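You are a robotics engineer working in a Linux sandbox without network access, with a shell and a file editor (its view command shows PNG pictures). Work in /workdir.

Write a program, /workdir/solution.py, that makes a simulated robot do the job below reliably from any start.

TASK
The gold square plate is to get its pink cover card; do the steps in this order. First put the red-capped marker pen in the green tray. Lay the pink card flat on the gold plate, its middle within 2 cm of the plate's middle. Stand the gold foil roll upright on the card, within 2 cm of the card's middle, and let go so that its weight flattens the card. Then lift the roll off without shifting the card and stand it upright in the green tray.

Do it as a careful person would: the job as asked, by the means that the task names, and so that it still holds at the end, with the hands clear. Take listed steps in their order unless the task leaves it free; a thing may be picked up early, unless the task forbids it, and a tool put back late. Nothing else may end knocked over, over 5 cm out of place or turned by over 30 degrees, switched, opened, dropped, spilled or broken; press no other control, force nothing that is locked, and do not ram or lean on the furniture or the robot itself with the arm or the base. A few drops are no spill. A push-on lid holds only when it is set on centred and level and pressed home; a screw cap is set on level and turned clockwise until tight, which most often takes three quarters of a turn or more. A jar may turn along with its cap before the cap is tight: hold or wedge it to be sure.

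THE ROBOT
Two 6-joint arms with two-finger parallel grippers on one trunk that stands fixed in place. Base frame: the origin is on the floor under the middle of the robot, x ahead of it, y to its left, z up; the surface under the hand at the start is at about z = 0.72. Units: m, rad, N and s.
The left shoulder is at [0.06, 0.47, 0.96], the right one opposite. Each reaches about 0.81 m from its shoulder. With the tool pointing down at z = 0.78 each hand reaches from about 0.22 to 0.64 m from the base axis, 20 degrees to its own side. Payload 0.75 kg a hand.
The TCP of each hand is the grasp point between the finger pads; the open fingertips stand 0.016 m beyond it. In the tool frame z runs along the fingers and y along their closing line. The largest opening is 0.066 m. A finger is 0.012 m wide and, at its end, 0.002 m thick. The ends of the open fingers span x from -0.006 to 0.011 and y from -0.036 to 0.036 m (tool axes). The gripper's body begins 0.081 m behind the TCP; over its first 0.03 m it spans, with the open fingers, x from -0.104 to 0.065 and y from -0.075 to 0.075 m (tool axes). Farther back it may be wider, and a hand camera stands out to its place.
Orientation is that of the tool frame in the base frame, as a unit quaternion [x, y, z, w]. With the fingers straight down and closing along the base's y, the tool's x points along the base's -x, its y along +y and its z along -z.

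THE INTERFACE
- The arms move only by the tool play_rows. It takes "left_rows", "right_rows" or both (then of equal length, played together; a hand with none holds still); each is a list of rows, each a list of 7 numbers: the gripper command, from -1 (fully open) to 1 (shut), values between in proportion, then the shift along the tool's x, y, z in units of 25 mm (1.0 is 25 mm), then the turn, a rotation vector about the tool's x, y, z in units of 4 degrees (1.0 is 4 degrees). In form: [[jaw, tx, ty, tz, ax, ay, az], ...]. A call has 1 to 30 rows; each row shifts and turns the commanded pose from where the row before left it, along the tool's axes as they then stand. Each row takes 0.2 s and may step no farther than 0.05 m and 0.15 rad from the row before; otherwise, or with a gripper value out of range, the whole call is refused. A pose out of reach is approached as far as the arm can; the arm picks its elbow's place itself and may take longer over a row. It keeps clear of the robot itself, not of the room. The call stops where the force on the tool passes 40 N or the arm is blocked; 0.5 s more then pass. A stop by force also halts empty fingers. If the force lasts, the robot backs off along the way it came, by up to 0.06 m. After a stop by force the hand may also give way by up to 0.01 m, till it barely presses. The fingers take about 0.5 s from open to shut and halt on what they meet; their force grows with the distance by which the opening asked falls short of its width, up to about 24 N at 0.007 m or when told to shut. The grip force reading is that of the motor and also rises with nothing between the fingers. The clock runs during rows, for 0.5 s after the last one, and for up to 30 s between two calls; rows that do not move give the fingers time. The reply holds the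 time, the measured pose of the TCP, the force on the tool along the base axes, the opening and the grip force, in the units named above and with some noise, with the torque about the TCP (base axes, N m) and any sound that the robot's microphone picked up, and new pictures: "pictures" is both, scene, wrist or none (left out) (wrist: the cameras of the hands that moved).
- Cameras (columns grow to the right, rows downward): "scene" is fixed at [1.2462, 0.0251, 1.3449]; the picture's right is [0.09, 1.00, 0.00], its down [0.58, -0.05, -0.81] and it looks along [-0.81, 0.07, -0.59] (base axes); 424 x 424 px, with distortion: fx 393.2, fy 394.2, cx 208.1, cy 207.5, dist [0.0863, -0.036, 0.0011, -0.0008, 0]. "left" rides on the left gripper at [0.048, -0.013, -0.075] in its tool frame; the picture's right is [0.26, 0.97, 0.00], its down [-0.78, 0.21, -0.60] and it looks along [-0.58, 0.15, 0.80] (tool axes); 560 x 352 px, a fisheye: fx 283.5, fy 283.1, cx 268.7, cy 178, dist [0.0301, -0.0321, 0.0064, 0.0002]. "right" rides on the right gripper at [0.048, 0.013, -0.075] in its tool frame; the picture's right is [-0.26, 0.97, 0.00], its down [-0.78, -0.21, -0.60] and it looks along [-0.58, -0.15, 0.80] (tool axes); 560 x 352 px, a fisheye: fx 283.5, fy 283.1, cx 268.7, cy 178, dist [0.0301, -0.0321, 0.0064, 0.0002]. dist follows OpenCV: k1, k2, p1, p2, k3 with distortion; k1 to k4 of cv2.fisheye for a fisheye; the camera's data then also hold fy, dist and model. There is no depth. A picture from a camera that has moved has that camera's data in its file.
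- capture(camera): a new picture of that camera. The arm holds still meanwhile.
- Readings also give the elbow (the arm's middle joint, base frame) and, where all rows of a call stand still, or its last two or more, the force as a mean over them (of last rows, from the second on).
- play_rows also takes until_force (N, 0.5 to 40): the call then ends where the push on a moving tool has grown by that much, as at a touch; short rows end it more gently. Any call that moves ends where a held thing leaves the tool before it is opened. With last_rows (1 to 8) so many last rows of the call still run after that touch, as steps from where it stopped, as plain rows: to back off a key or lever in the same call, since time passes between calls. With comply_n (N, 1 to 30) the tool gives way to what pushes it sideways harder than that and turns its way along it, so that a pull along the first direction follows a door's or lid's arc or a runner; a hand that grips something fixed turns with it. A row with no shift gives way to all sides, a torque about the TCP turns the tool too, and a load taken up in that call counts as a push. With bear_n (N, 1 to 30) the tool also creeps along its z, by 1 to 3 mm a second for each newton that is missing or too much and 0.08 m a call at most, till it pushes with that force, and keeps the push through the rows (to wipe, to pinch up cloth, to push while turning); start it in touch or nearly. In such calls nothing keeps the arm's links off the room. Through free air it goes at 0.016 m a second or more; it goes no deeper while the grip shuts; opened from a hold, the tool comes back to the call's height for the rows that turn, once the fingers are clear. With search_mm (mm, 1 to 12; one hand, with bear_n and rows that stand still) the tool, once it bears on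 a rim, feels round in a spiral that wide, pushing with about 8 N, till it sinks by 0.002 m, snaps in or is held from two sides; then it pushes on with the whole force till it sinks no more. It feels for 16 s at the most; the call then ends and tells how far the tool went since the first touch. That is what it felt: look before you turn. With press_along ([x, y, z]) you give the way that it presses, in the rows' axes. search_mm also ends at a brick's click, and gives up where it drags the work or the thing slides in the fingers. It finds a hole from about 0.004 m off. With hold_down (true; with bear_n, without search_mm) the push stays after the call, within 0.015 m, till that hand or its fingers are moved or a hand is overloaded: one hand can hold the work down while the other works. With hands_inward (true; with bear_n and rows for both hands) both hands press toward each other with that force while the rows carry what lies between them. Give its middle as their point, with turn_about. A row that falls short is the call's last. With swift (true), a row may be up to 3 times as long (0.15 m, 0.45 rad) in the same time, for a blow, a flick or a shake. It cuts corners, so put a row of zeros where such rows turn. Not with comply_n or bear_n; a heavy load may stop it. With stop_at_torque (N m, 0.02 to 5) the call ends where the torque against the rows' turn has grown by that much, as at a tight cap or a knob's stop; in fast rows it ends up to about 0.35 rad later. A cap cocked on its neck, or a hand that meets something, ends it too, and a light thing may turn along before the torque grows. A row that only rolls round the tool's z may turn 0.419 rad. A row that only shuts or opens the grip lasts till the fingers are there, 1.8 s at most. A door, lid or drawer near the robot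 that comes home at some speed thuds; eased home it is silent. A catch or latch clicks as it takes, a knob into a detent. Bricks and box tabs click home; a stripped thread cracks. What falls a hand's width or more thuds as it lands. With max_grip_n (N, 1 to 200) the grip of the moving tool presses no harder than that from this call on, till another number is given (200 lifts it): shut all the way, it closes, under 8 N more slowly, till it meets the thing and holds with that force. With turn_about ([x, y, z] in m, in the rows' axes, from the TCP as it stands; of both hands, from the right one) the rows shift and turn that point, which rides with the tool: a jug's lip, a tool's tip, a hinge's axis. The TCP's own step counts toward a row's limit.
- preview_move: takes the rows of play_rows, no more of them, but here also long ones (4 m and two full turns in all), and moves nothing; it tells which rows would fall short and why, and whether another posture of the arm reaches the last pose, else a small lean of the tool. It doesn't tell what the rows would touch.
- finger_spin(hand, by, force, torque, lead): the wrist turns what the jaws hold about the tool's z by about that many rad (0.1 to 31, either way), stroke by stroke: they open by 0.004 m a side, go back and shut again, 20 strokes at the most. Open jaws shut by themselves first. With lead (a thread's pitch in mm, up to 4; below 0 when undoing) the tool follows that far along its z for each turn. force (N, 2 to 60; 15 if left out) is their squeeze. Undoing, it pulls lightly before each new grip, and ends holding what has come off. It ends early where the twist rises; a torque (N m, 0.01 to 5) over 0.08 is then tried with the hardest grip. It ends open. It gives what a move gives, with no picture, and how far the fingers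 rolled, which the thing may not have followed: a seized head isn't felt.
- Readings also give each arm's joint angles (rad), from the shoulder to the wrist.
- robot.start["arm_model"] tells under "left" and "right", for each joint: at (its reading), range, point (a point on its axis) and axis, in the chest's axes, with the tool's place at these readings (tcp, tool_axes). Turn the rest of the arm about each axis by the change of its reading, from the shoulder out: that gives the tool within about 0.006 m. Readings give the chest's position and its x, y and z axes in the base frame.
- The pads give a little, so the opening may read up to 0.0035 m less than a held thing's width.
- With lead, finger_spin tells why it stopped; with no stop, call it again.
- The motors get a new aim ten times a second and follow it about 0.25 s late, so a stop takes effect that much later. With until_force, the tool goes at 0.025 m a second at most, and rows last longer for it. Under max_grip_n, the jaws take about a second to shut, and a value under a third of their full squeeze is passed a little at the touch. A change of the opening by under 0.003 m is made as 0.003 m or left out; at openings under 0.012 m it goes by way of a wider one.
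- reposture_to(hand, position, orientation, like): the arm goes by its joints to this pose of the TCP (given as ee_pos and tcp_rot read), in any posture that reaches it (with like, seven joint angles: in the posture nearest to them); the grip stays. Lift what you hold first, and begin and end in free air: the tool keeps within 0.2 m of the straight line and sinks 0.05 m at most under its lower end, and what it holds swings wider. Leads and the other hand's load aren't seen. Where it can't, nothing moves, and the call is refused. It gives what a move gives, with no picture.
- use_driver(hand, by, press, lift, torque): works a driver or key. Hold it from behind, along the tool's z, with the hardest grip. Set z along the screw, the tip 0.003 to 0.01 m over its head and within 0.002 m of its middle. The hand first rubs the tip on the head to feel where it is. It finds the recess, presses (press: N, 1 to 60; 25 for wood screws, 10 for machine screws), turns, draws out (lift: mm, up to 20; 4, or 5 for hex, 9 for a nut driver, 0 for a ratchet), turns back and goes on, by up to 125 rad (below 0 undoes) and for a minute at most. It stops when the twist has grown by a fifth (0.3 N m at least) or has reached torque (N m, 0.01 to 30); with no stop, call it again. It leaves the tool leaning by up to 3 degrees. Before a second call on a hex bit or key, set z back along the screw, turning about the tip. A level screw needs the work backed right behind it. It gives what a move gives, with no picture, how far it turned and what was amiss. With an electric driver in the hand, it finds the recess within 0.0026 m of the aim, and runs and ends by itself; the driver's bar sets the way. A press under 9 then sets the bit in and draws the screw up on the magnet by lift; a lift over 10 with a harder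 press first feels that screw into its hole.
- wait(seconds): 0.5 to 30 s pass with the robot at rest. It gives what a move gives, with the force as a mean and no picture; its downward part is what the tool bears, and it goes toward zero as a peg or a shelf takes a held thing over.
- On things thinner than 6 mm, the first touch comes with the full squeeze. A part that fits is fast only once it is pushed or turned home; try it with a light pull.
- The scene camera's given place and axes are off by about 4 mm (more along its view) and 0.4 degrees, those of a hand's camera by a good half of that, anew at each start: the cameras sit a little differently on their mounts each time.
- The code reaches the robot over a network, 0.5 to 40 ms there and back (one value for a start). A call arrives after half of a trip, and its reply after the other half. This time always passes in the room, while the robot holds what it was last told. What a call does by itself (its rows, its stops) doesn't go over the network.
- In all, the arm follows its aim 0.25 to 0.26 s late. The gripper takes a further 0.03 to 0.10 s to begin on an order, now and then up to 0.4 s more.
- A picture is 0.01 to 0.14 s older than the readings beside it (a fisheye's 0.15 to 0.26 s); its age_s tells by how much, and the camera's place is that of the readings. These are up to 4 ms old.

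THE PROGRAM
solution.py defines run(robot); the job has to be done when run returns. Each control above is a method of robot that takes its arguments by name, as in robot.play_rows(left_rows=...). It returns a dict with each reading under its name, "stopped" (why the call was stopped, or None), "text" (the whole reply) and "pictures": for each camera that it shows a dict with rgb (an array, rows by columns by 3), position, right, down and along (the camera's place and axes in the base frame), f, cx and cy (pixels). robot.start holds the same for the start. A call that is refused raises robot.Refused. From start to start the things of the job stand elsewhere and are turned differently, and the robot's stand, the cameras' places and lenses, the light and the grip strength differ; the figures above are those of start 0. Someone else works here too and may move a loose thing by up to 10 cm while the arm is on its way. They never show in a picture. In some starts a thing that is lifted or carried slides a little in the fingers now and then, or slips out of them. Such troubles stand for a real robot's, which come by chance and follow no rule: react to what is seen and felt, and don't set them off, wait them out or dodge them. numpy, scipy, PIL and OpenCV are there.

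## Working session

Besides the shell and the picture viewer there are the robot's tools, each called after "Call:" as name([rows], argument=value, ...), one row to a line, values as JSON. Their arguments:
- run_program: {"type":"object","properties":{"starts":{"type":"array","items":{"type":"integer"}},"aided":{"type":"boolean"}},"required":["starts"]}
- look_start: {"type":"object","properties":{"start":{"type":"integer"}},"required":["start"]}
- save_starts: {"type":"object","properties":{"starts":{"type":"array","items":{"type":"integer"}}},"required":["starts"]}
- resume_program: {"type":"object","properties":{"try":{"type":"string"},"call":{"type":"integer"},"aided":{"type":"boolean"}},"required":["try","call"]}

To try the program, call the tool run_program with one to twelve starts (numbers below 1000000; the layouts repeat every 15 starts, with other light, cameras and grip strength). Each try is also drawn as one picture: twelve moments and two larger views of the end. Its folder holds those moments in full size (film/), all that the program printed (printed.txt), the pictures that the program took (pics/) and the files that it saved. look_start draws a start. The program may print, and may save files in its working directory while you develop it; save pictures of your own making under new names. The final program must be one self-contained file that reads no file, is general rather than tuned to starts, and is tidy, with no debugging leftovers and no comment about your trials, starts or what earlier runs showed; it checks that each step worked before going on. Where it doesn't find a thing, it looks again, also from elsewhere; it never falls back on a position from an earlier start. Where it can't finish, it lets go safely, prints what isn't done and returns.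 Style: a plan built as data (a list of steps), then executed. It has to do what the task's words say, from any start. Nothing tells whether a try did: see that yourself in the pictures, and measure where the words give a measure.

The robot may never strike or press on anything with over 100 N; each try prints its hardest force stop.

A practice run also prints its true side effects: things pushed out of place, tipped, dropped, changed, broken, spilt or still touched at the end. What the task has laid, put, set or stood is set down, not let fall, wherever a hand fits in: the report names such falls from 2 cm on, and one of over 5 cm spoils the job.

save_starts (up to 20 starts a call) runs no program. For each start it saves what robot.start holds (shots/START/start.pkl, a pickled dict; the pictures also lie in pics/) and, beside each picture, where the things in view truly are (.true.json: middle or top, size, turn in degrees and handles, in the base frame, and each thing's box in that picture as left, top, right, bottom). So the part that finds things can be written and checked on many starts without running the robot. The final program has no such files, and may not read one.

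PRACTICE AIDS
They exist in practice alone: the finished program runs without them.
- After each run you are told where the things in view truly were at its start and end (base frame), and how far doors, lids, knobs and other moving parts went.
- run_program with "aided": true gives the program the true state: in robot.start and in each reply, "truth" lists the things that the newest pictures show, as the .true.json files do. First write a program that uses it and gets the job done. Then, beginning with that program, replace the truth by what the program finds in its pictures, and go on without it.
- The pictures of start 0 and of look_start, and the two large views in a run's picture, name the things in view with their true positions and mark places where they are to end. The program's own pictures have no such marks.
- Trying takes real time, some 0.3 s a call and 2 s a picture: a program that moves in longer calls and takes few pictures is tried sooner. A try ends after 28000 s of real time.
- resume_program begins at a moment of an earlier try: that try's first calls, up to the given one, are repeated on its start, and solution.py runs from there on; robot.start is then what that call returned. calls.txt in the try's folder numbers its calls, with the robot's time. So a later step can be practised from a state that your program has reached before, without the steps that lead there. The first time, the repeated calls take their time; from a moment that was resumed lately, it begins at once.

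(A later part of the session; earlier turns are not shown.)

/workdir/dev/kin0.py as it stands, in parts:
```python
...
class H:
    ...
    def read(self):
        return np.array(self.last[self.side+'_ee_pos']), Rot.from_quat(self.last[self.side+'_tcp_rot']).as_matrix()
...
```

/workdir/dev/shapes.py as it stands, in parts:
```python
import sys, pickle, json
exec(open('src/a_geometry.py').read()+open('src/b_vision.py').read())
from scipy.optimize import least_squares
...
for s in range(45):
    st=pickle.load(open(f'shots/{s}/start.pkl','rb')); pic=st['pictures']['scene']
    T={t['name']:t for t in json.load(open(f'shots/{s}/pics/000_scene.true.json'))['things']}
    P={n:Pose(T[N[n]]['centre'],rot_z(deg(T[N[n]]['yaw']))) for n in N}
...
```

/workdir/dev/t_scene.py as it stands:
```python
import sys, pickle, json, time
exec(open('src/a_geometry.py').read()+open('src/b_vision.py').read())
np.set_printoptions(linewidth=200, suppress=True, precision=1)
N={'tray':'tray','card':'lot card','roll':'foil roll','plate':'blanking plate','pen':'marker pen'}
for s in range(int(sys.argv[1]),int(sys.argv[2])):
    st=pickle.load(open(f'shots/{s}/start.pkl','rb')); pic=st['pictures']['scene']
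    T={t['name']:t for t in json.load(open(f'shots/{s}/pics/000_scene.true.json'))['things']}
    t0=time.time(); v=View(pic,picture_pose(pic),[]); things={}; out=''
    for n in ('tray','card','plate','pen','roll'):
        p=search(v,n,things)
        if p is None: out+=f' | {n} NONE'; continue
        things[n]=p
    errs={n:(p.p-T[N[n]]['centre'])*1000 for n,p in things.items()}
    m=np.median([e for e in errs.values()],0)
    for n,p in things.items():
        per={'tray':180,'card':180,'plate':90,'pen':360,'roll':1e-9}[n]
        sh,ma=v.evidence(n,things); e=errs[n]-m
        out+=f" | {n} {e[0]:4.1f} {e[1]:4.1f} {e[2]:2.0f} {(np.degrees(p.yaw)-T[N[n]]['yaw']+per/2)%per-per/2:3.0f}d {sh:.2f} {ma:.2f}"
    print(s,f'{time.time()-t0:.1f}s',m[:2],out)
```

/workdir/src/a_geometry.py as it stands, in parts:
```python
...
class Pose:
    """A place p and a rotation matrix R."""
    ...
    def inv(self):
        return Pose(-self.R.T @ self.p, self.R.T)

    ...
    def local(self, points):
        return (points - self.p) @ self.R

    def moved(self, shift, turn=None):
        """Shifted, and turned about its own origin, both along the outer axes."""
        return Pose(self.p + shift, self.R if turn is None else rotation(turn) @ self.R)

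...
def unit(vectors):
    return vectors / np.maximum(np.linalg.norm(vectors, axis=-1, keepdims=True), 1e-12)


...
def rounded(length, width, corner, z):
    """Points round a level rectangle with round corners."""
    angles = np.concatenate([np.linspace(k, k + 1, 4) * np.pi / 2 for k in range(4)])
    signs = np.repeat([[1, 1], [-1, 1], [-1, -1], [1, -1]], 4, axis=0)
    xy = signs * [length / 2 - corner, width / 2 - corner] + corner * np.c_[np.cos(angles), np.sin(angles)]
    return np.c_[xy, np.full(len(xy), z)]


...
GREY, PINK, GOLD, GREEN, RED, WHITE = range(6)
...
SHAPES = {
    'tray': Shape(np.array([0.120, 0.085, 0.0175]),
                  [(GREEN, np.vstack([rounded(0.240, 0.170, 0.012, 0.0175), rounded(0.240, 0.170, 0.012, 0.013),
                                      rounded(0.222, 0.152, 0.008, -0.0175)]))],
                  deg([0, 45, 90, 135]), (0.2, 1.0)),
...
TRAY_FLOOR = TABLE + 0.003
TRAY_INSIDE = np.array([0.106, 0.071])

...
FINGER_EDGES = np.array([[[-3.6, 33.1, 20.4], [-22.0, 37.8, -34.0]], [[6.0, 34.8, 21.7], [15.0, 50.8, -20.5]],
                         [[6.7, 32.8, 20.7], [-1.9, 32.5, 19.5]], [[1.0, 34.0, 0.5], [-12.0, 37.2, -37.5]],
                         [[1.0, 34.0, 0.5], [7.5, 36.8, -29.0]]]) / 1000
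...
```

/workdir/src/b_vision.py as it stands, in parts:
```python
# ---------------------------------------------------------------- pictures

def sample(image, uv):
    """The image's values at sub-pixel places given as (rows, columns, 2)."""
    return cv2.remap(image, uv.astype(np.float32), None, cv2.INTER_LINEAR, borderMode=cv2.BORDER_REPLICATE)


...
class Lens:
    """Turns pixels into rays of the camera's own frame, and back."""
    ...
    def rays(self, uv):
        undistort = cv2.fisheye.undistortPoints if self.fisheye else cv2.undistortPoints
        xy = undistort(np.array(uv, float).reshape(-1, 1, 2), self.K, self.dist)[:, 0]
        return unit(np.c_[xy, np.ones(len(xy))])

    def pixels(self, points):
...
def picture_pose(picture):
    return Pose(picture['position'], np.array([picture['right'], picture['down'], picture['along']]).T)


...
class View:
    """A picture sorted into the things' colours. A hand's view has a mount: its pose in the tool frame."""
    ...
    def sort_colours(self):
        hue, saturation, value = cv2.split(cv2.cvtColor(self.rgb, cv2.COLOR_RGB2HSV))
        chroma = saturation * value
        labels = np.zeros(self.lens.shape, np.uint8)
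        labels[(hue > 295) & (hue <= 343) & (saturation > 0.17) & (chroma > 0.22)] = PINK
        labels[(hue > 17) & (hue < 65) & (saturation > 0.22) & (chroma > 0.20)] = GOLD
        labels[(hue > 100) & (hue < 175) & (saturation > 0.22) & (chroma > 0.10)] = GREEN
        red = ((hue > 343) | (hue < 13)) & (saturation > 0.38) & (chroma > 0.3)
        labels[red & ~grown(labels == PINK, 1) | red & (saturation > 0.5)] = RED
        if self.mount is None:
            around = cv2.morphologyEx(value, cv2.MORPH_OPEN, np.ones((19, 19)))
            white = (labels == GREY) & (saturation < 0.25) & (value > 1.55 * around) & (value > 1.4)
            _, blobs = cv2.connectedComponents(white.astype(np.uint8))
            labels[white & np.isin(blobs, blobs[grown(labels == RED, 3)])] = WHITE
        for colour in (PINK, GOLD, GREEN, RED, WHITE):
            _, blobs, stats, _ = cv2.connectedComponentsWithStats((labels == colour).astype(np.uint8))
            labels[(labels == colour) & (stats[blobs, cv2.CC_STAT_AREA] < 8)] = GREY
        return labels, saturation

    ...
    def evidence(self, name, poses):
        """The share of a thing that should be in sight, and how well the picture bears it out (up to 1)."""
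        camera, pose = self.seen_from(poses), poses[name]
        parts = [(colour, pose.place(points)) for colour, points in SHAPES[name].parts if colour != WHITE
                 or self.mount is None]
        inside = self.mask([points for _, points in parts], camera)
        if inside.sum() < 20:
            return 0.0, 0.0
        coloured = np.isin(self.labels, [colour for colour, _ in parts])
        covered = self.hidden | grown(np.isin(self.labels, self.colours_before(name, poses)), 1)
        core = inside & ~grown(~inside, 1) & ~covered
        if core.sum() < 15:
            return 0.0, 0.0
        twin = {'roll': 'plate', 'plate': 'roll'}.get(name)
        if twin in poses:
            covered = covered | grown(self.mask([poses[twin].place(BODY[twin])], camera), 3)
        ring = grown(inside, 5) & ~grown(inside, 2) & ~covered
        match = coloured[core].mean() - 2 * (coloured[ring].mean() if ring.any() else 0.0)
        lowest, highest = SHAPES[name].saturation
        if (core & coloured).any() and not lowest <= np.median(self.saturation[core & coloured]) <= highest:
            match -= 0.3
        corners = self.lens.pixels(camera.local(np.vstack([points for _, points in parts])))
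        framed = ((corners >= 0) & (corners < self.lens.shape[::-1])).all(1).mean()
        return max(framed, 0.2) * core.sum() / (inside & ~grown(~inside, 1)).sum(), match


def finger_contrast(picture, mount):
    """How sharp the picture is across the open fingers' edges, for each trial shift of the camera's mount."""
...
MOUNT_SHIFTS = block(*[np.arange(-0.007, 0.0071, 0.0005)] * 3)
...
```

```bash
cd /workdir && python3 - <<'EOF'
s=open('src/a_geometry.py').read()
s=s.replace("""np.array([0.120, 0.085, 0.0175]),
                  [(GREEN, np.vstack([rounded(0.240, 0.170, 0.012, 0.0175), rounded(0.240, 0.170, 0.012, 0.013),
                                      rounded(0.222, 0.152, 0.008, -0.0175)]))],""","""np.array([0.125, 0.090, 0.0175]),
                  [(GREEN, np.vstack([rounded(0.250, 0.180, 0.015, 0.0175), rounded(0.250, 0.180, 0.015, 0.0145),
                                      rounded(0.230, 0.160, 0.010, -0.0175)]))],""")
s=s.replace("TRAY_INSIDE = np.array([0.106, 0.071])","TRAY_INSIDE = np.array([0.111, 0.076])")
open('src/a_geometry.py','w').write(s)
EOF
python3 dev/t_scene.py 0 60 | cut -c1-230
```

```text
0 0.6s [5.6 4.8]  | tray  0.4  0.9  1  -0d 1.00 0.97 | card -1.5 -0.7  0  -0d 1.00 1.00 | plate  0.0  0.0  0   0d 1.00 1.00 | pen  3.1 -3.4 -0   0d 1.00 0.97 | roll -2.5  0.1 -1   0d 0.48 0.97
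1 0.6s [-3.3 11.6]  | tray  0.0 -5.4  1  -0d 1.00 0.94 | card  0.3  2.3  0   0d 1.00 1.00 | plate -1.3  0.0  0  -0d 1.00 1.00 | pen -1.2 -3.4 -0  -1d 1.00 0.98 | roll  0.5  1.5 -1  -0d 0.48 0.96
2 0.6s [0.2 7.9]  | tray  0.1 -4.8  1  -1d 1.00 1.00 | card  0.0  0.5  0  -0d 1.00 1.00 | plate  1.5 -2.1  0  -0d 1.00 1.00 | pen -1.1  0.0 -0  -1d 1.00 0.96 | roll -0.1  1.9 -1   0d 0.55 0.98
3 0.7s [ 3.9 -0.1]  | tray  1.1  0.7  1  -0d 1.00 1.00 | card -0.7  0.2  0   1d 1.00 0.99 | plate  0.0  0.0  0   1d 0.90 0.99 | pen  2.4 -0.7 -0  -1d 1.00 0.96 | roll -1.2 -0.7 -1  -0d 0.41 0.98
4 0.4s [0.1 9.3]  | tray  2.1  0.0  1   1d 1.00 1.00 | card -2.7 -0.4  0   1d 1.00 0.99 | plate  0.0 -1.3  0  -0d 1.00 0.79 | pen  0.1  1.4 -0  -1d 1.00 0.98 | roll -3.1  0.5 -1  -0d 0.39 0.95
5 0.4s [-9.4 12.2]  | tray  4.1 -5.1  1  -0d 1.00 1.00 | card -0.4  5.5  0  -1d 1.00 1.00 | plate  0.4  0.0  0   0d 1.00 1.00 | pen -0.5 -2.2 -0  -1d 1.00 0.98 | roll  0.0  5.7 -1  -0d 0.38 0.95
6 0.4s [ 7.6 -4.6]  | tray  0.0  3.2  1   0d 1.00 1.00 | card -0.7 -1.5  0  -0d 1.00 1.00 | plate  0.0  0.0  0  -0d 1.00 1.00 | pen  2.2 -0.6 -0  -1d 1.00 0.96 | roll -1.0  0.1 -1   0d 0.34 0.98
7 0.6s [-4.8  2.4]  | tray -0.3  0.2  1  -1d 1.00 1.00 | card  1.6 -0.3  0  -0d 1.00 1.00 | plate -0.2  0.0  0  -1d 1.00 1.00 | pen  0.0 -0.6 -0  -1d 1.00 0.95 | roll  0.6  0.2 -1   0d 0.39 0.97
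8 0.6s [ 3.2 -3.1]  | tray  1.9  2.9  1   0d 1.00 1.00 | card -2.6 -0.9  0   0d 1.00 1.00 | plate  0.3  0.0  0   0d 1.00 1.00 | pen  0.0 -3.1 -0   0d 1.00 0.95 | roll -3.9  0.6 -1   0d 0.44 0.97
9 0.5s [12.3  7.5]  | tray  0.0 -1.6  1   0d 1.00 1.00 | card -0.9  0.3  0   0d 1.00 0.99 | plate  0.3  0.0  0   1d 0.54 0.94 | pen  3.3 -0.8 -0  -0d 1.00 0.97 | roll -1.3  1.0 -1  -0d 0.46 0.97
10 0.5s [-2.7 -3.2]  | tray  0.9  3.8  1  -0d 1.00 1.00 | card -1.9 -1.5  0   0d 1.00 0.99 | plate  0.0 -0.7  1   0d 1.00 1.00 | pen  2.4  3.7 -0   1d 1.00 0.97 | roll -3.1  0.0 -1   0d 0.37 0.95
11 0.6s [-2.9  2.4]  | tray  2.9 -1.6  1   1d 1.00 0.97 | card -0.6  2.2  0   1d 1.00 0.99 | plate  0.1  0.0  0  -1d 1.00 1.00 | pen  0.0 -2.2 -0   0d 1.00 0.97 | roll -0.2  3.5 -1   0d 0.49 0.96
12 0.5s [ 2.7 -0.5]  | tray -1.4  0.4  1  -0d 1.00 1.00 | card  0.0 -1.3  0  -0d 1.00 0.98 | plate  0.7 -0.5  0  -0d 1.00 1.00 | pen -0.1  0.0 -0  -0d 1.00 0.97 | roll  0.1  0.7 -1   0d 0.55 0.97
13 0.4s [0.5 2.6]  | tray -1.8 -1.9  1  -0d 1.00 1.00 | card  0.4  1.9  0   0d 1.00 0.99 | plate -1.1  0.0  0  -0d 1.00 1.00 | pen  0.0 -0.8 -0   0d 1.00 1.00 | roll  0.6  1.5 -1   0d 0.39 0.94
14 0.5s [-4.4  5.9]  | tray  2.1 -1.5  1  -1d 1.00 1.00 | card  0.0  2.5  0  -0d 1.00 1.00 | plate  0.2 -0.1  0  -0d 1.00 1.00 | pen -1.5  0.0 -0  -1d 1.00 0.97 | roll -0.0  2.8 -1   0d 0.21 0.92
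15 0.5s [ 8.6 -3.6]  | tray  0.0  7.1  1  -0d 1.00 0.96 | card -2.7 -0.4  0   0d 1.00 1.00 | plate  0.8  2.4  1   0d 1.00 0.76 | pen  4.8 -0.7 -0   0d 1.00 0.96 | roll -3.8  0.0 -1  -0d 0.37 0.96
16 0.4s [-2.3 10. ]  | tray  1.0 -3.7  1  -0d 1.00 0.97 | card -0.2  2.8  0   1d 1.00 1.00 | plate  0.0  0.0  0   0d 1.00 1.00 | pen  1.5 -3.5 -0  -1d 1.00 0.98 | roll -0.2  2.8 -1  -0d 0.56 0.97
17 0.5s [-1.9 -6.8]  | tray  2.2  0.0  1  -0d 1.00 1.00 | card  0.0 -0.8  0  -0d 1.00 1.00 | plate  0.7 -0.1  0   0d 1.00 1.00 | pen -0.1  0.5 -0  -0d 1.00 0.96 | roll -0.8  0.5 -1  -0d 0.54 0.98
18 0.4s [-1.5 -7.6]  | tray  0.8  3.7  1   0d 1.00 1.00 | card -1.8 -0.6  0   1d 1.00 1.00 | plate  0.0  0.0  0   1d 1.00 1.00 | pen  3.4 -1.7 -0   0d 1.00 0.96 | roll -0.4  1.4 -1  -0d 0.45 0.95
19 0.7s [ 1.4 -3.4]  | tray -1.1  5.0  1  -0d 1.00 0.96 | card  0.2 -0.9  0  -0d 1.00 0.99 | plate -0.8  0.0  1  -1d 1.00 0.99 | pen  0.0  2.3 -0  -0d 1.00 0.93 | roll  1.1 -1.4 -1   0d 0.45 0.97
20 0.4s [-5.3  8.8]  | tray  0.0 -1.5  1  -1d 1.00 1.00 | card  1.5  0.8  0  -1d 1.00 1.00 | plate -0.5  0.0  0  -0d 1.00 1.00 | pen -0.2 -3.7 -0  -1d 1.00 0.96 | roll  1.2  1.0 -1   0d 0.31 0.96
21 0.8s [-18.    0.3]  | tray -0.6 -0.6  1  -0d 1.00 0.98 | card  2.6  0.3  0   0d 1.00 1.00 | plate  0.0  0.0  0   0d 0.99 1.00 | pen -0.7 -1.7 -0  -0d 1.00 0.95 | roll  2.4  0.2 -1  -0d 0.50 0.98
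22 0.6s [4.4 2.2]  | tray -2.8 -0.7  0  -1d 1.00 1.00 | card  2.0  0.7  0   0d 1.00 0.99 | plate -0.1  0.0  0  -1d 0.97 1.00 | pen  0.0 -0.1 -0  -1d 1.00 0.98 | roll  2.3  1.8 -1   0d 0.54 0.97
23 0.5s [3.1 6.8]  | tray  1.1 -2.7  1   0d 1.00 1.00 | card  0.0  1.2  0  -0d 1.00 1.00 | plate -0.4  0.0  0  -0d 1.00 1.00 | pen -2.5 -0.2 -0  -0d 1.00 0.97 | roll  0.0  2.0 -1  -0d 0.40 0.97
24 0.4s [-4.2 13.1]  | tray  4.7 -8.8  1   1d 1.00 1.00 | card  0.0  2.3  0   0d 1.00 1.00 | plate -1.7  0.0  0   3d 0.99 0.99 | pen  2.4 -8.1 -0   0d 1.00 0.98 | roll -0.5  1.7 -1   0d 0.63 0.98
25 0.5s [-2.5  5. ]  | tray  0.0 -4.8  1  -1d 1.00 0.97 | card  1.2 -0.2  0  -0d 1.00 1.00 | plate -1.7  0.2  0  -0d 1.00 1.00 | pen -3.7  1.4 -0   0d 1.00 0.95 | roll  0.8  0.0 -1   0d 0.61 0.98
26 0.5s [-7.7 -1.6]  | tray  3.9 -6.5  1   1d 1.00 1.00 | card  0.0  0.4  0   0d 1.00 0.99 | plate -1.6 -1.3  0  -0d 0.55 0.95 | pen -5.5  1.6 -0   0d 1.00 0.98 | roll  0.2  0.0 -1  -0d 0.37 0.97
27 0.4s [1.3 7. ]  | tray -1.2 -0.6  1  -1d 1.00 1.00 | card  1.0 -0.5  0  -0d 1.00 1.00 | plate  1.1  0.0  0  -0d 1.00 1.00 | pen  0.0  3.7 -0  -0d 1.00 0.97 | roll -0.1  1.0 -1  -0d 0.34 0.94
28 0.5s [6.3 2.5]  | tray -1.1 -1.8  1  -0d 1.00 1.00 | card  0.0  2.0  0   0d 1.00 1.00 | plate -0.6  0.0  0  -0d 1.00 1.00 | pen  0.9 -1.1 -0  -1d 1.00 0.98 | roll  0.1  1.7 -1  -0d 0.34 0.95
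29 0.5s [-3.8 -3.6]  | tray  0.2 -1.1  0  -1d 1.00 1.00 | card -0.0 -0.3  0  -0d 1.00 1.00 | plate  0.0  0.0  0  -0d 1.00 1.00 | pen  0.6  0.1 -0  -1d 1.00 0.96 | roll -1.3  1.8 -1  -0d 0.33 0.94
30 0.5s [ 4.5 10. ]  | tray  0.0  4.6  1  -0d 1.00 0.95 | card -1.4 -1.5  0  -0d 1.00 0.99 | plate  0.3  0.5  1  -0d 1.00 1.00 | pen  4.5  0.0 -0   0d 1.00 0.98 | roll -2.1 -1.4 -1   0d 0.47 0.98
31 0.4s [-12.5   6.2]  | tray  0.0 -3.5  1  -0d 1.00 1.00 | card  1.2  0.0  0   0d 1.00 1.00 | plate -1.7  0.3  0  -0d 1.00 1.00 | pen -1.1 -1.3 -0  -0d 1.00 0.98 | roll  1.0  0.6 -1   0d 0.21 0.93
32 0.4s [-7.9 -5.5]  | tray  4.3  0.0  1  -0d 1.00 0.97 | card -2.2 -0.6  0   1d 1.00 1.00 | plate  3.0  0.9  0   1d 1.00 0.99 | pen  0.0  0.6 -0   1d 1.00 0.97 | roll -2.7 -0.3 -1   0d 0.55 0.96
33 0.4s [ 2.  -0.6]  | tray  0.6 -1.0  0  -0d 1.00 1.00 | card -0.2  1.1  0   1d 1.00 1.00 | plate -0.1  0.0  0   1d 1.00 1.00 | pen  1.7 -1.5 -0  -0d 1.00 0.97 | roll  0.0  1.9 -1  -0d 0.38 0.96
34 0.4s [-0.9 -3.5]  | tray  1.7  1.7  1   0d 1.00 1.00 | card -2.1 -2.1  0   0d 1.00 1.00 | plate  0.0  0.0  1  -0d 1.00 1.00 | pen  1.6  0.2 -0   0d 1.00 0.97 | roll -3.8 -1.4 -1  -0d 0.29 0.94
35 0.5s [ 7.1 -8.2]  | tray -2.5  3.2  1   0d 1.00 1.00 | card  1.6 -0.4  0  -1d 1.00 0.99 | plate -0.4  1.9  1  -0d 1.00 1.00 | pen  1.3 -3.0 -0  -1d 1.00 0.96 | roll  0.0  0.0 -1   0d 0.38 0.98
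36 0.4s [-1.   1.5]  | tray  2.1 -3.5  1   1d 1.00 1.00 | card -0.1  2.1  0   0d 1.00 1.00 | plate -0.6  0.0  0   0d 1.00 1.00 | pen  0.6 -2.6 -0  -0d 1.00 0.95 | roll  0.0  2.1 -1  -0d 0.41 0.98
37 0.7s [-5.1 -0.3]  | tray  2.7  0.0  1   0d 1.00 1.00 | card -0.0  0.8  0   0d 1.00 1.00 | plate  2.1 -0.6  0  -0d 1.00 1.00 | pen -2.8 -1.0 -0  -0d 1.00 0.94 | roll  0.0  0.6 -1   0d 0.34 0.97
38 0.5s [-0.3  6. ]  | tray  3.6 -2.5  1   1d 1.00 1.00 | card -0.2  3.4  0   0d 1.00 1.00 | plate  1.1 -0.2  0  -0d 1.00 1.00 | pen -2.9  0.0 -0   0d 1.00 0.96 | roll  0.0  3.8 -1  -0d 0.35 0.94
39 0.4s [-3.8  9.1]  | tray  1.3 -7.8  1   0d 1.00 1.00 | card  0.2  1.3  0  -0d 1.00 0.99 | plate -2.0  0.0  0   0d 0.52 0.93 | pen -2.8 -3.1 -0  -0d 1.00 0.96 | roll  0.0  0.1 -1  -0d 0.48 0.96
40 0.4s [-2.3 -8.5]  | tray -0.6  1.8  1   0d 1.00 1.00 | card  0.3 -3.3  0  -0d 1.00 0.99 | plate  0.0  0.0  0  -0d 1.00 1.00 | pen  0.0  4.9 -0   0d 1.00 0.95 | roll -0.0 -1.6 -1   0d 0.55 0.98
41 0.6s [7.7 3.8]  | tray  0.1  3.4  1  -0d 1.00 1.00 | card -0.2  0.0  0  -0d 1.00 0.98 | plate  0.0 -0.5  0  -1d 0.94 0.98 | pen  1.2  3.8 -0   0d 1.00 0.95 | roll -0.5 -0.1 -1   0d 0.32 0.93
42 0.3s [-8.2 -1.5]  | tray  2.8  0.6  1  -0d 1.00 1.00 | card  0.0  0.0  0  -0d 1.00 1.00 | plate  0.8 -2.2  0   0d 1.00 1.00 | pen -1.0 -0.6 -0   0d 1.00 0.99 | roll -0.6  0.5 -1  -0d 0.29 0.93
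43 0.4s [-1.1 -2.4]  | tray  1.7 -0.3  1   0d 1.00 0.99 | card -0.3  0.3  0   1d 1.00 0.99 | plate  0.0  0.0  0   0d 1.00 1.00 | pen  2.1 -1.5 -0   0d 1.00 0.98 | roll -0.6  1.3 -1  -0d 0.34 0.94
44 0.7s [-2.1 -5.5]  | tray  2.1  2.3  1  -0d 1.00 1.00 | card -1.5  0.1  0   0d 1.00 1.00 | plate  1.0  0.0  0   0d 1.00 0.99 | pen  0.0 -0.8 -0  -0d 1.00 0.87 | roll -1.6 -0.3 -1   0d 0.30 0.97
45 0.4s [ 6.7 -1.9]  | plate NONE | tray  2.1  8.1  1   0d 1.00 0.95 | card -2.1 -0.2  0   0d 1.00 1.00 | pen  4.6 -1.8 -0   1d 1.00 0.89 | roll -3.2  0.2 -1   0d 0.37 0.99
46 0.5s [-1.6  6.2]  | tray -0.9 -2.3  1  -1d 1.00 1.00 | card  0.2  0.6  0   0d 1.00 1.00 | plate -0.4  0.0  0  -0d 1.00 1.00 | pen  0.6 -1.4 -0  -2d 1.00 0.98 | roll  0.0  0.9 -1  -0d 0.44 0.97
47 0.4s [ 5.5 10.9]  | tray  0.0  3.1  1  -1d 1.00 0.97 | card  1.0 -0.5  0   0d 1.00 1.00 | plate -0.5 -0.2  0  -0d 1.00 1.00 | pen  0.2  3.8 -0   0d 1.00 0.97 | roll -0.7  0.0 -1   0d 0.42 0.95
48 0.5s [-8.1  4.7]  | tray  1.1 -0.7  1  -0d 1.00 1.00 | card  0.0  0.7  0   0d 1.00 1.00 | plate -0.3  0.0  0   0d 1.00 1.00 | pen  1.0 -1.2 -0  -1d 1.00 0.97 | roll -0.7  1.7 -1   0d 0.33 0.95
49 0.6s [-1.5  6.3]  | tray  1.1 -5.0  1   0d 1.00 1.00 | card -0.2  2.2  0   0d 1.00 1.00 | plate  0.0 -3.0  1  -1d 1.00 1.00 | pen  0.3  0.0 -0  -0d 1.00 0.96 | roll -0.0  2.0 -1   0d 0.59 0.99
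50 0.4s [-12.5  -5.5]  | tray  3.3 -4.3  1   1d 1.00 1.00 | card -0.2  5.6  0  -0d 1.00 1.00 | plate -0.1  0.0  0   0d 1.00 1.00 | pen  0.2 -1.4 -0  -0d 1.00 0.97 | roll  0.0  5.3 -1  -0d 0.34 0.97
51 0.4s [-0.2 -2.1]  | tray  0.9  0.0  1   0d 1.00 1.00 | card  0.0  1.9  0   0d 1.00 1.00 | plate -0.3  1.2  0  -0d 1.00 1.00 | pen  0.9 -0.7 -0  -1d 1.00 0.97 | roll -127.1 -131.1 -4  -0d 1.00 0.68
52 0.5s [ 3.3 -2.2]  | tray  0.6  0.5  1  -0d 1.00 1.00 | card -0.2 -0.3  0   0d 1.00 0.99 | plate  0.0  0.0  0  -0d 1.00 1.00 | pen  0.7 -1.6 -0  -0d 1.00 0.97 | roll -0.9  0.4 -1   0d 0.25 0.96
53 0.5s [10.3 -1.6]  | tray -2.8  1.9  1  -0d 1.00 1.00 | card  0.0 -1.6 -0  -0d 1.00 1.00 | plate  1.2  0.2  1  -1d 1.00 0.97 | pen  1.3  0.0  0  -1d 1.00 0.97 | roll -0.5 -1.1 -1   0d 0.27 0.95
54 0.4s [2.7 4.8]  | tray -1.4 -3.9  0   0d 1.00 1.00 | card  1.0  0.1  0  -1d 1.00 0.99 | plate -0.2  0.1  0   0d 0.84 0.98 | pen  0.2 -1.7 -0  -0d 1.00 0.98 | roll  0.0  0.0 -1  -0d 0.50 0.97
55 0.4s [-4.8  1.7]  | tray  1.2  0.0  1  -0d 1.00 1.00 | card -0.9 -0.2  0   0d 1.00 1.00 | plate  0.0 -1.0  0   0d 1.00 1.00 | pen  2.1  1.8 -0   0d 1.00 0.96 | roll -0.3  0.9 -1  -0d 0.31 0.92
56 0.8s [ 13.6 -13.8]  | tray  0.0  7.7  1   0d 1.00 0.99 | card -2.2  0.0  0  -1d 1.00 1.00 | plate  0.3 -0.7  0  -0d 1.00 1.00 | pen  4.7 -1.0 -0  -1d 1.00 0.97 | roll -2.5  2.7 -1   0d 0.42 0.98
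57 0.5s [-3.   0.1]  | tray  3.1 -0.2  0  -0d 1.00 0.97 | card  0.0  0.0  0  -0d 1.00 1.00 | plate  1.1 -1.4  0  -0d 1.00 1.00 | pen -0.7  0.9 -0   0d 1.00 0.98 | roll -0.8  0.2 -1   0d 0.57 0.98
58 0.4s [-4.9 -0.8]  | tray  1.0  3.4  1   0d 1.00 1.00 | card -0.8 -2.1  0   0d 1.00 0.99 | plate  0.0  1.0  1   0d 1.00 0.99 | pen  3.9 -2.1 -0   1d 1.00 0.96 | roll -1.1  0.0 -1   0d 0.36 0.95
59 0.5s [-0.7  2.5]  | tray -2.5 -0.2  1  -1d 1.00 1.00 | card  1.0 -1.8  0  -0d 1.00 1.00 | plate  0.0  0.3  1  -0d 1.00 1.00 | pen  0.9  0.6 -0  -1d 1.00 0.97 | roll -0.3  0.0 -1   0d 0.31 0.96
```

```bash
cd /workdir && cat > dev/labels.py <<'EOF'
import sys, pickle, json
exec(open('src/a_geometry.py').read()+open('src/b_vision.py').read())
from PIL import Image
PAL=np.array([[60,60,60],[255,120,200],[230,190,40],[30,200,90],[255,30,30],[255,255,255]],np.uint8)
tiles=[]
for s in map(int,sys.argv[3:]):
    st=pickle.load(open(f'shots/{s}/start.pkl','rb')); pic=st['pictures']['scene']
    T={t['name']:t for t in json.load(open(f'shots/{s}/pics/000_scene.true.json'))['things']}
    v=View(pic,picture_pose(pic),[])
    t=T[sys.argv[2]]
    c=v.lens.pixels(v.camera.local(np.array([t['centre']])))[0]
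    x,y=int(np.clip(c[0]-75,0,424-150)),int(np.clip(c[1]-50,0,424-100))
    a=cv2.resize(pic['rgb'][y:y+100,x:x+150],None,fx=3,fy=3,interpolation=cv2.INTER_NEAREST)
    l=cv2.resize(PAL[v.labels][y:y+100,x:x+150],None,fx=3,fy=3,interpolation=cv2.INTER_NEAREST)
    u=np.round(c).astype(int); print(s, cv2.cvtColor(v.rgb,cv2.COLOR_RGB2HSV)[u[1]+3,u[0]+3], pic['rgb'][u[1]+3,u[0]+3])
    cv2.putText(a,str(s),(5,20),0,0.7,(255,255,0),2)
    tiles.append(np.hstack([a,l]))
Image.fromarray(np.vstack([np.hstack(tiles[i:i+2]) for i in range(0,len(tiles),2)])).save(sys.argv[1])
EOF
python3 dev/labels.py pics/pl_lab.png "blanking plate" 4 15 45 51
```

```text
4 [38.584343    0.26252192  2.003111  ] [183 157 124]
15 [39.020653    0.22079456  2.113876  ] [168 147 116]
45 [38.91498     0.15490922  2.136227  ] [203 173 137]
51 [40.698444    0.45418835  1.7460135 ] [168 138  83]
```

View /workdir/pics/pl_lab.png

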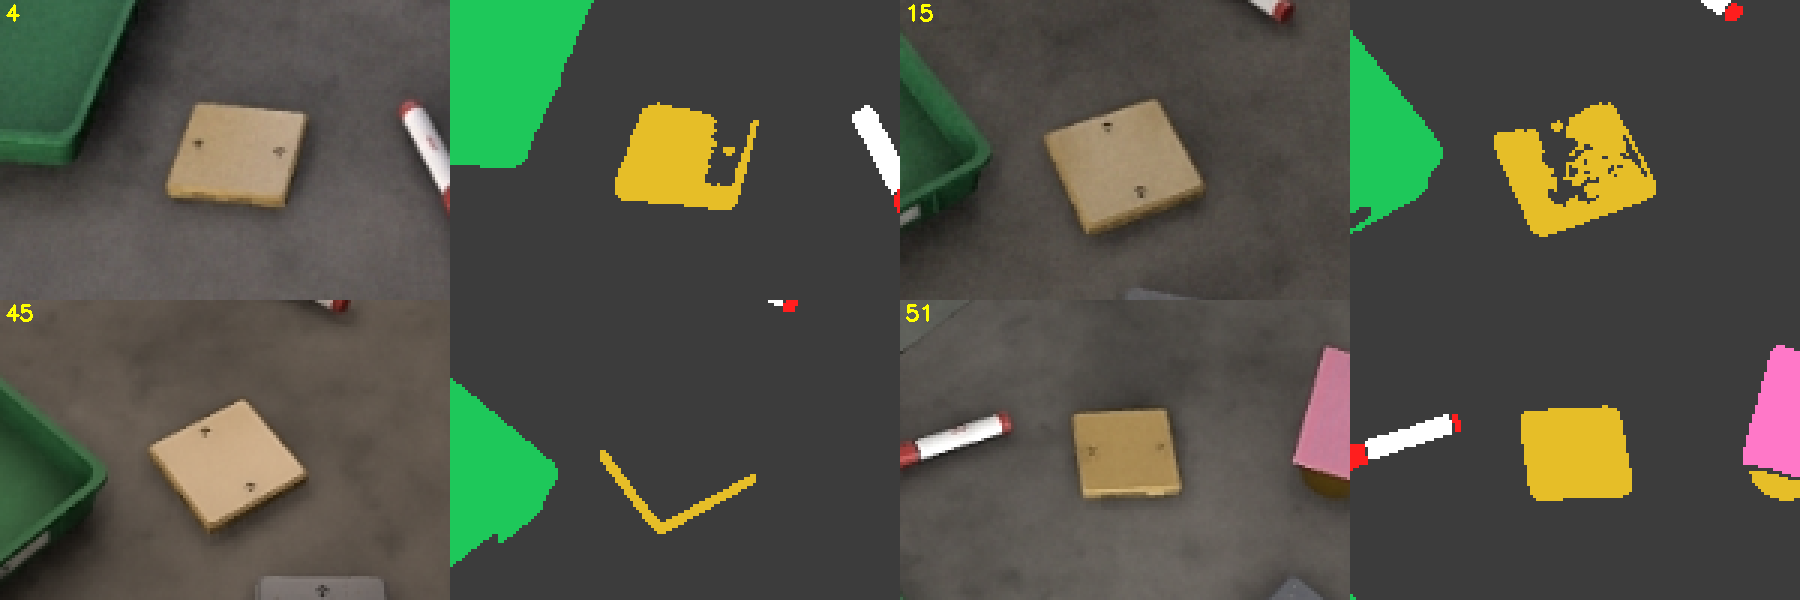

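```bash
cd /workdir && python3 - <<'EOF'
s=open('src/b_vision.py').read()
s=s.replace("labels[(hue > 17) & (hue < 65) & (saturation > 0.22) & (chroma > 0.20)] = GOLD",
"labels[(hue > 17) & (hue < 65) & (saturation > np.where(value > 1.6, 0.1, 0.22)) & (chroma > 0.20)] = GOLD")
s=s.replace("white = (labels == GREY) & (saturation < 0.25)","white = np.isin(labels, (GREY, GOLD)) & (saturation < 0.25)")
s=s.replace("match -= 0.3","match -= 0.45")
open('src/b_vision.py','w').write(s)
EOF
python3 dev/t_scene.py 0 60 | awk '{ if ($0 ~ /NONE/ || $0 ~ / 0\.[0-8][0-9]( \||$)/) print }' | cut -c1-230
cat > dev/t_mount.py <<'EOF'
import sys, pickle, json, time
exec(open('src/a_geometry.py').read()+open('src/b_vision.py').read())
from PIL import Image
np.set_printoptions(linewidth=200, suppress=True, precision=1)
res={'left':[],'right':[]}; tiles=[]
for s in range(60):
    st=pickle.load(open(f'shots/{s}/start.pkl','rb'))
    for side in res:
        pic=st['pictures'][side]
        hand=Pose(st[side+'_ee_pos'],Rotation.from_quat(st[side+'_tcp_rot']).as_matrix())
        mount=hand.inv()@picture_pose(pic)
        c=finger_contrast(pic,mount); i=c.argmax(); sh=MOUNT_SHIFTS[i]
        res[side].append(np.r_[sh*1000,c.max()*100,np.median(c)*100])
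        if s<6:
            lens=Lens(pic); im=cv2.resize((255*(pic['rgb']/255)**0.6).astype(np.uint8),None,fx=2,fy=2,interpolation=cv2.INTER_CUBIC)
            m=mount.moved(sh)
            for a,b in np.vstack([FINGER_EDGES,FINGER_EDGES*[1,-1,1]]):
                for u in lens.pixels(m.local(np.linspace(a,b,12))): cv2.circle(im,tuple(np.round((u+.5)*2-.5).astype(int)),1,(255,0,0),-1)
            tiles.append(im[300:,100:1020])
for side in res:
    r=np.array(res[side]); print(side,'mean',r.mean(0),'std',r.std(0)); print(r[:12])
Image.fromarray(np.vstack([np.hstack(tiles[i:i+2]) for i in range(0,6,2)])).save('pics/mount.png')
EOF
python3 dev/t_mount.py
```

```text
44 0.8s [-2.1 -5.4]  | tray  2.1  2.3  1  -0d 1.00 1.00 | card -1.5  0.1  0   0d 1.00 1.00 | plate  0.9  0.0  0   0d 1.00 1.00 | pen  0.0 -0.9 -0  -0d 1.00 0.87 | roll -1.6 -0.3 -1   0d 0.30 0.97
45 0.5s [ 7.6 -1.7]  | tray  1.2  7.9  1   0d 1.00 0.95 | card -2.9 -0.4  0   0d 1.00 1.00 | plate  0.0  1.9  1   1d 1.00 0.99 | pen  3.7 -2.0 -0   1d 1.00 0.89 | roll -4.1  0.0 -1   0d 0.37 0.99
51 0.5s [ 0.2 -1.5]  | roll NONE | tray  0.4 -0.6  0   0d 1.00 1.00 | card -0.4  1.3 -0   0d 1.00 1.00 | plate -0.7  0.6  0  -0d 1.00 1.00 | pen  0.5 -1.3 -0  -1d 1.00 0.97
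left mean [-2.1  1.3  3.4 29.5 11.7] std [1.8 1.8 2.1 2.2 0.5]
[[-2.  -0.   6.  31.6 11.7]
 [ 0.5  1.  -1.  29.5 11.7]
 [-4.   1.   4.5 33.2 12.1]
 [-3.5  2.   7.  28.4 11.6]
 [-3.5  2.   6.5 29.1 11.1]
 [-2.  -1.   1.5 31.  12.2]
 [-0.   2.   4.5 27.5 11.3]
 [-3.  -0.   2.  26.6 11.1]
 [-1.5 -0.5  0.5 29.5 12. ]
 [-1.5 -1.   6.5 26.5 11. ]
 [-2.5 -0.5  4.  29.4 11.8]
 [-2.5  4.   1.5 28.6 11.8]]
right mean [-2.9  0.3  5.6 28.7 11.9] std [1.5 1.6 1.2 2.9 0.5]
[[-4.5  1.   7.  31.8 13.1]
 [-1.5  0.5  4.5 28.  11.7]
 [-3.5  1.   5.  32.6 12.3]
 [-0.5  1.5  4.5 31.5 12.5]
 [-3.   1.5  4.5 28.4 12.5]
 [-0.5 -0.5  2.5 31.  13.2]
 [-4.   2.   6.5 26.5 11.3]
 [-2.  -1.5  7.  26.4 11.2]
 [-4.   0.5  6.  28.5 11.8]
 [-5.5  4.5  3.  22.9 11.3]
 [-1.5 -0.   7.  25.7 12.5]
 [-5.5  1.   6.  27.8 11.6]]
```

View /workdir/pics/mount.png

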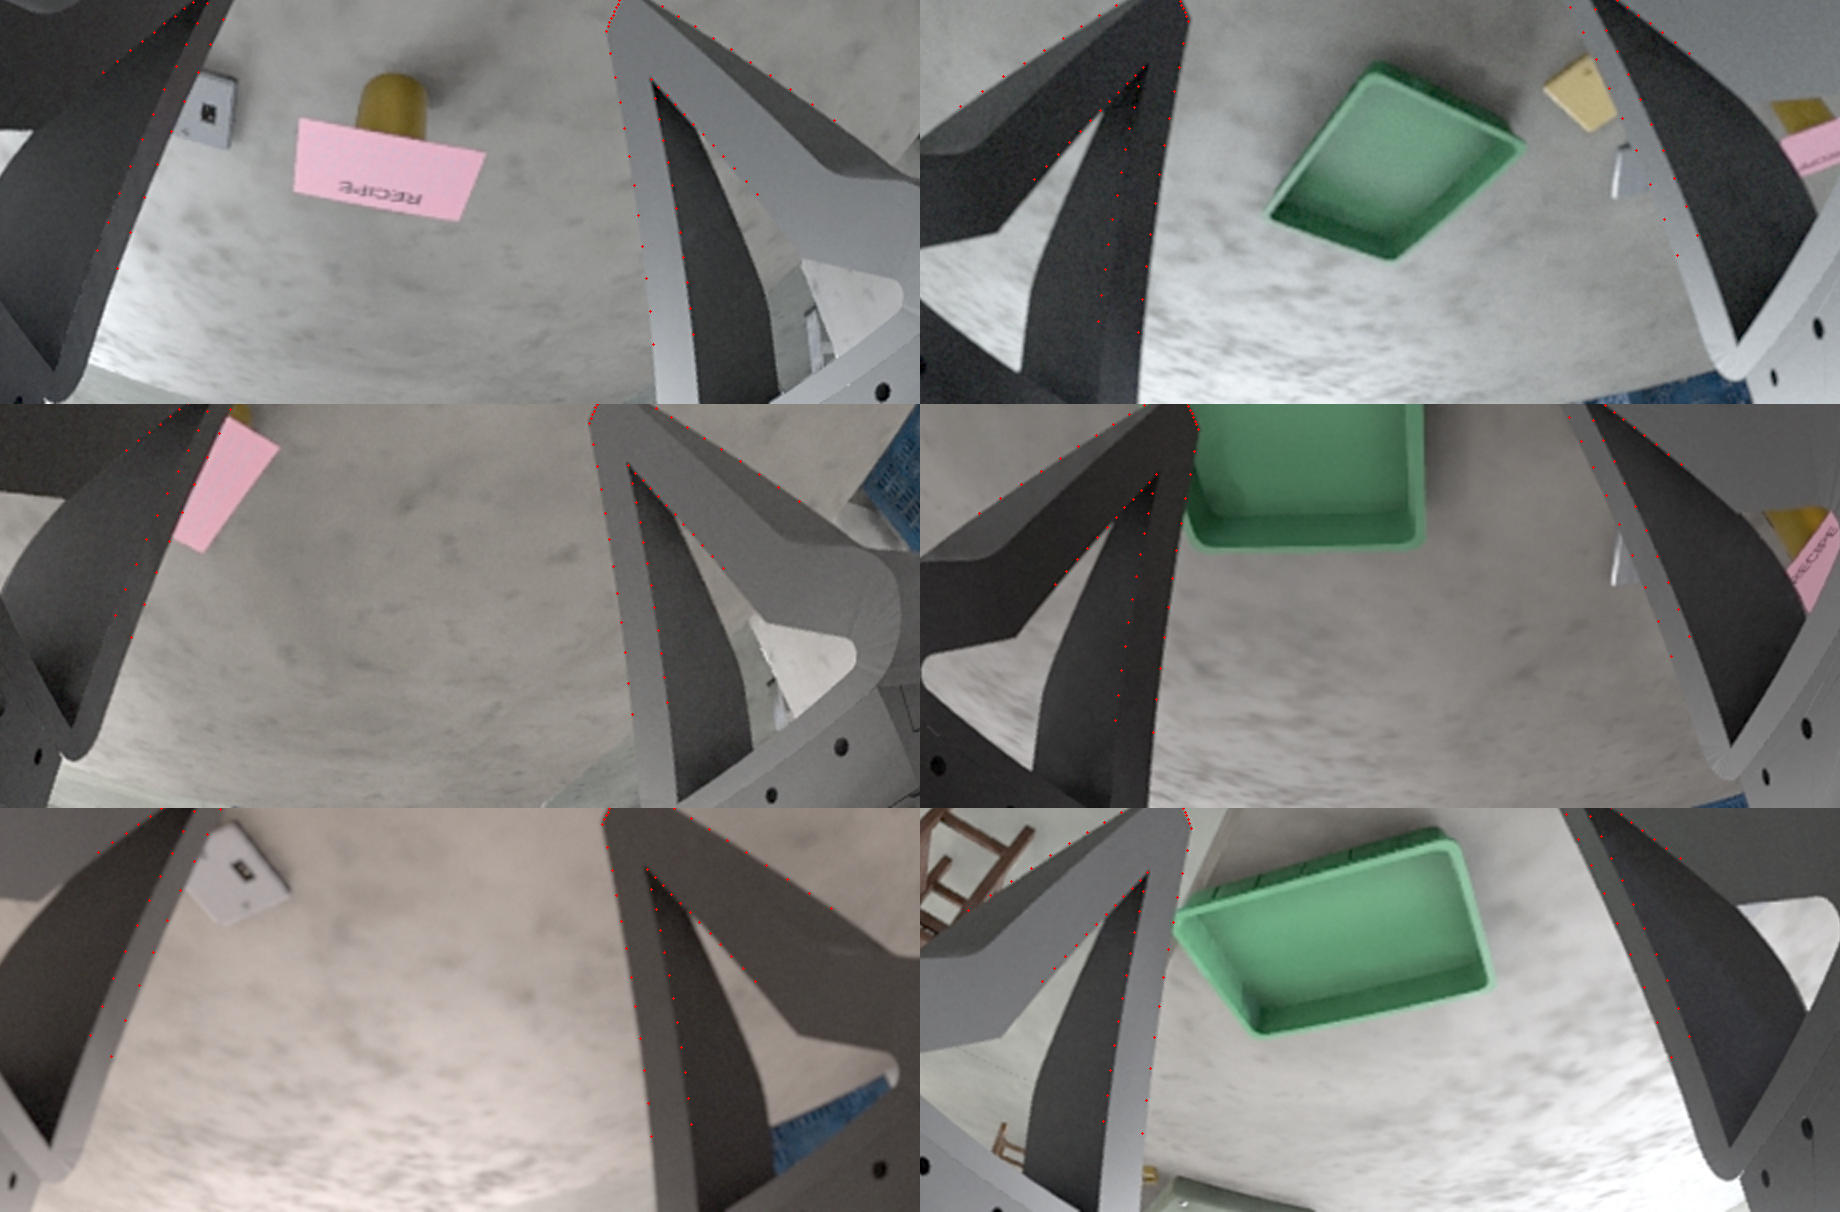

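```bash
cd /workdir && cat > dev/bundle.py <<'EOF'
import sys, pickle, json, time
exec(open('src/a_geometry.py').read()+open('src/b_vision.py').read())
from PIL import Image
from scipy.optimize import least_squares
from scipy.sparse import lil_matrix
np.set_printoptions(linewidth=200, suppress=True, precision=1)
FINGER_EDGES=FINGER_EDGES+[0.0028,0,-0.005]
P=[]
for s in range(60):
    st=pickle.load(open(f'shots/{s}/start.pkl','rb'))
    for side,sg in (('left',-1),('right',1)):
        pic=st['pictures'][side]
        hand=Pose(st[side+'_ee_pos'],Rotation.from_quat(st[side+'_tcp_rot']).as_matrix())
        mount=hand.inv()@picture_pose(pic)
        if s==0: print(mount.p*1000, mount.R.round(4).tolist())
        mount.p=np.array([0.048,sg*0.013,-0.075])
        sh=MOUNT_SHIFTS[finger_contrast(pic,mount).argmax()]
        P.append(dict(pic=pic,lens=Lens(pic),mount=mount,x=np.r_[sh*1000,0,0,0],grey=np.log(cv2.GaussianBlur(pic['rgb'].astype(np.float32).mean(2),(0,0),1.0)+12)))
E=FINGER_EDGES*1000
def cam(p,x): return p['mount'].moved(x[:3]/1000,x[3:]/1000)
def measure(p,E,w):
    m=cam(p,p['x']); out=[]
    for k,(a,b) in enumerate(np.vstack([E,E*[1,-1,1]])/1000):
        n=int(np.linalg.norm(b-a)/0.004)+3; pts=np.linspace(a,b,n+2)[1:-1]
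        uv=p['lens'].pixels(m.local(pts)); nr=unit(p['lens'].pixels(m.local(pts+0.001*unit(b-a)))-uv)[:,::-1]*[-1,1]
        st=np.arange(-w,w+.01,.25); g=np.abs(np.gradient(sample(p['grey'],uv[:,None]+nr[:,None]*st[:,None]),axis=1))*4
        i=g.argmax(1); ok=(g.max(1)>0.03)&(i>0)&(i<len(st)-1)&(uv[:,1]<348)
        if ok.any(): out+= [np.r_[k,r] for r in p['lens'].rays((uv+nr*st[i][:,None])[ok])]
    return np.array(out)
def r1(p,x,E):
    m=cam(p,x); ends=m.local(np.vstack([E,E*[1,-1,1]]).reshape(-1,3)/1000).reshape(-1,2,3)
    n=unit(np.cross(ends[:,0],ends[:,1])); o=p['obs']
    return np.r_[(n[o[:,0].astype(int)]*o[:,1:]).sum(1)*283, x[:3]/2.3*.6, x[3:]/4*.6]
for w in (10,8,5,3,3):
    for p in P: p['obs']=measure(p,E,w)
    E0=E.copy(); d=unit(E0[:,1]-E0[:,0])
    def res(z):
        E=z[:30].reshape(5,2,3)
        return np.concatenate([r1(p,z[30+6*i:36+6*i],E) for i,p in enumerate(P)]+[((E-E0)*d[:,None]).sum(2).ravel()])
    z0=np.r_[E.ravel(),np.concatenate([p['x'] for p in P])]
    ns=[len(p['obs'])+6 for p in P]; S=lil_matrix((sum(ns)+10,len(z0))); o=0; S[:,:30]=1
    for i,n in enumerate(ns): S[o:o+n,30+6*i:36+6*i]=1; o+=n
    r=least_squares(res,z0,jac_sparsity=S,loss='cauchy',f_scale=max(0.6,w/6),max_nfev=15)
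    E=r.x[:30].reshape(5,2,3); X=r.x[30:].reshape(-1,6)
    for p,x in zip(P,X): p['x']=x
    print(w,np.median(np.abs(r.fun)).round(2),'mean',X[::2].mean(0),X[1::2].mean(0),'std',X.std(0))
print(E.round(1).tolist())
tiles=[]
for p in P[:4]:
    im=cv2.resize((255*(p['pic']['rgb']/255)**0.6).astype(np.uint8),None,fx=2,fy=2,interpolation=cv2.INTER_CUBIC); m=cam(p,p['x'])
    for a,b in np.vstack([E,E*[1,-1,1]])/1000:
        for u in p['lens'].pixels(m.local(np.linspace(a,b,12))): cv2.circle(im,tuple(np.round((u+.5)*2-.5).astype(int)),2,(255,0,0),-1)
    tiles.append(im[130:,60:1060])
Image.fromarray(np.vstack([np.hstack(tiles[i:i+2]) for i in range(0,4,2)])).save('pics/mount.png')
pickle.dump(X,open('dev/mounts.pkl','wb'))
EOF
time python3 dev/bundle.py
```

```text
[ 47.3 -13.  -73.4] [[0.2549, -0.7765, -0.5763], [0.9669, 0.2054, 0.1509], [0.0012, -0.5957, 0.8033]]
[ 48.2  12.2 -75.5] [[-0.2568, -0.7759, -0.5763], [0.9665, -0.2058, -0.1535], [0.0006, -0.5963, 0.8027]]
10 0.38 mean [ 0.   1.1 -0.1 -0.  -0.  -0. ] [-0.1 -0.5  0.4 -0.   0.   0. ] std [1.6 1.7 1.9 0.  0.  0. ]
8 0.33 mean [ 0.   1.1 -0.1 -0.  -0.  -0. ] [-0.1 -0.5  0.4 -0.   0.   0. ] std [1.6 1.8 1.9 0.  0.  0. ]
5 0.29 mean [ 0.   1.1 -0.1 -0.  -0.  -0. ] [-0.1 -0.5  0.4 -0.   0.   0. ] std [1.6 1.7 1.9 0.  0.  0. ]
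3 0.27 mean [ 0.   1.1 -0.1 -0.  -0.  -0. ] [-0.1 -0.5  0.4 -0.   0.   0. ] std [1.6 1.7 1.9 0.  0.  0. ]
3 0.26 mean [ 0.   1.1 -0.1 -0.  -0.  -0. ] [-0.1 -0.5  0.4 -0.   0.   0. ] std [1.6 1.7 1.9 0.  0.  0. ]
[[[0.1, 32.5, 15.0], [-18.6, 37.5, -39.2]], [[8.8, 34.9, 16.6], [17.8, 51.0, -25.4]], [[9.6, 32.8, 15.3], [0.9, 32.4, 14.3]], [[3.1, 34.5, -4.3], [-10.2, 37.9, -42.1]], [[3.5, 34.6, -4.5], [10.1, 36.9, -34.0]]]
real	0m29.093s
user	0m40.168s
sys	0m0.858s
```

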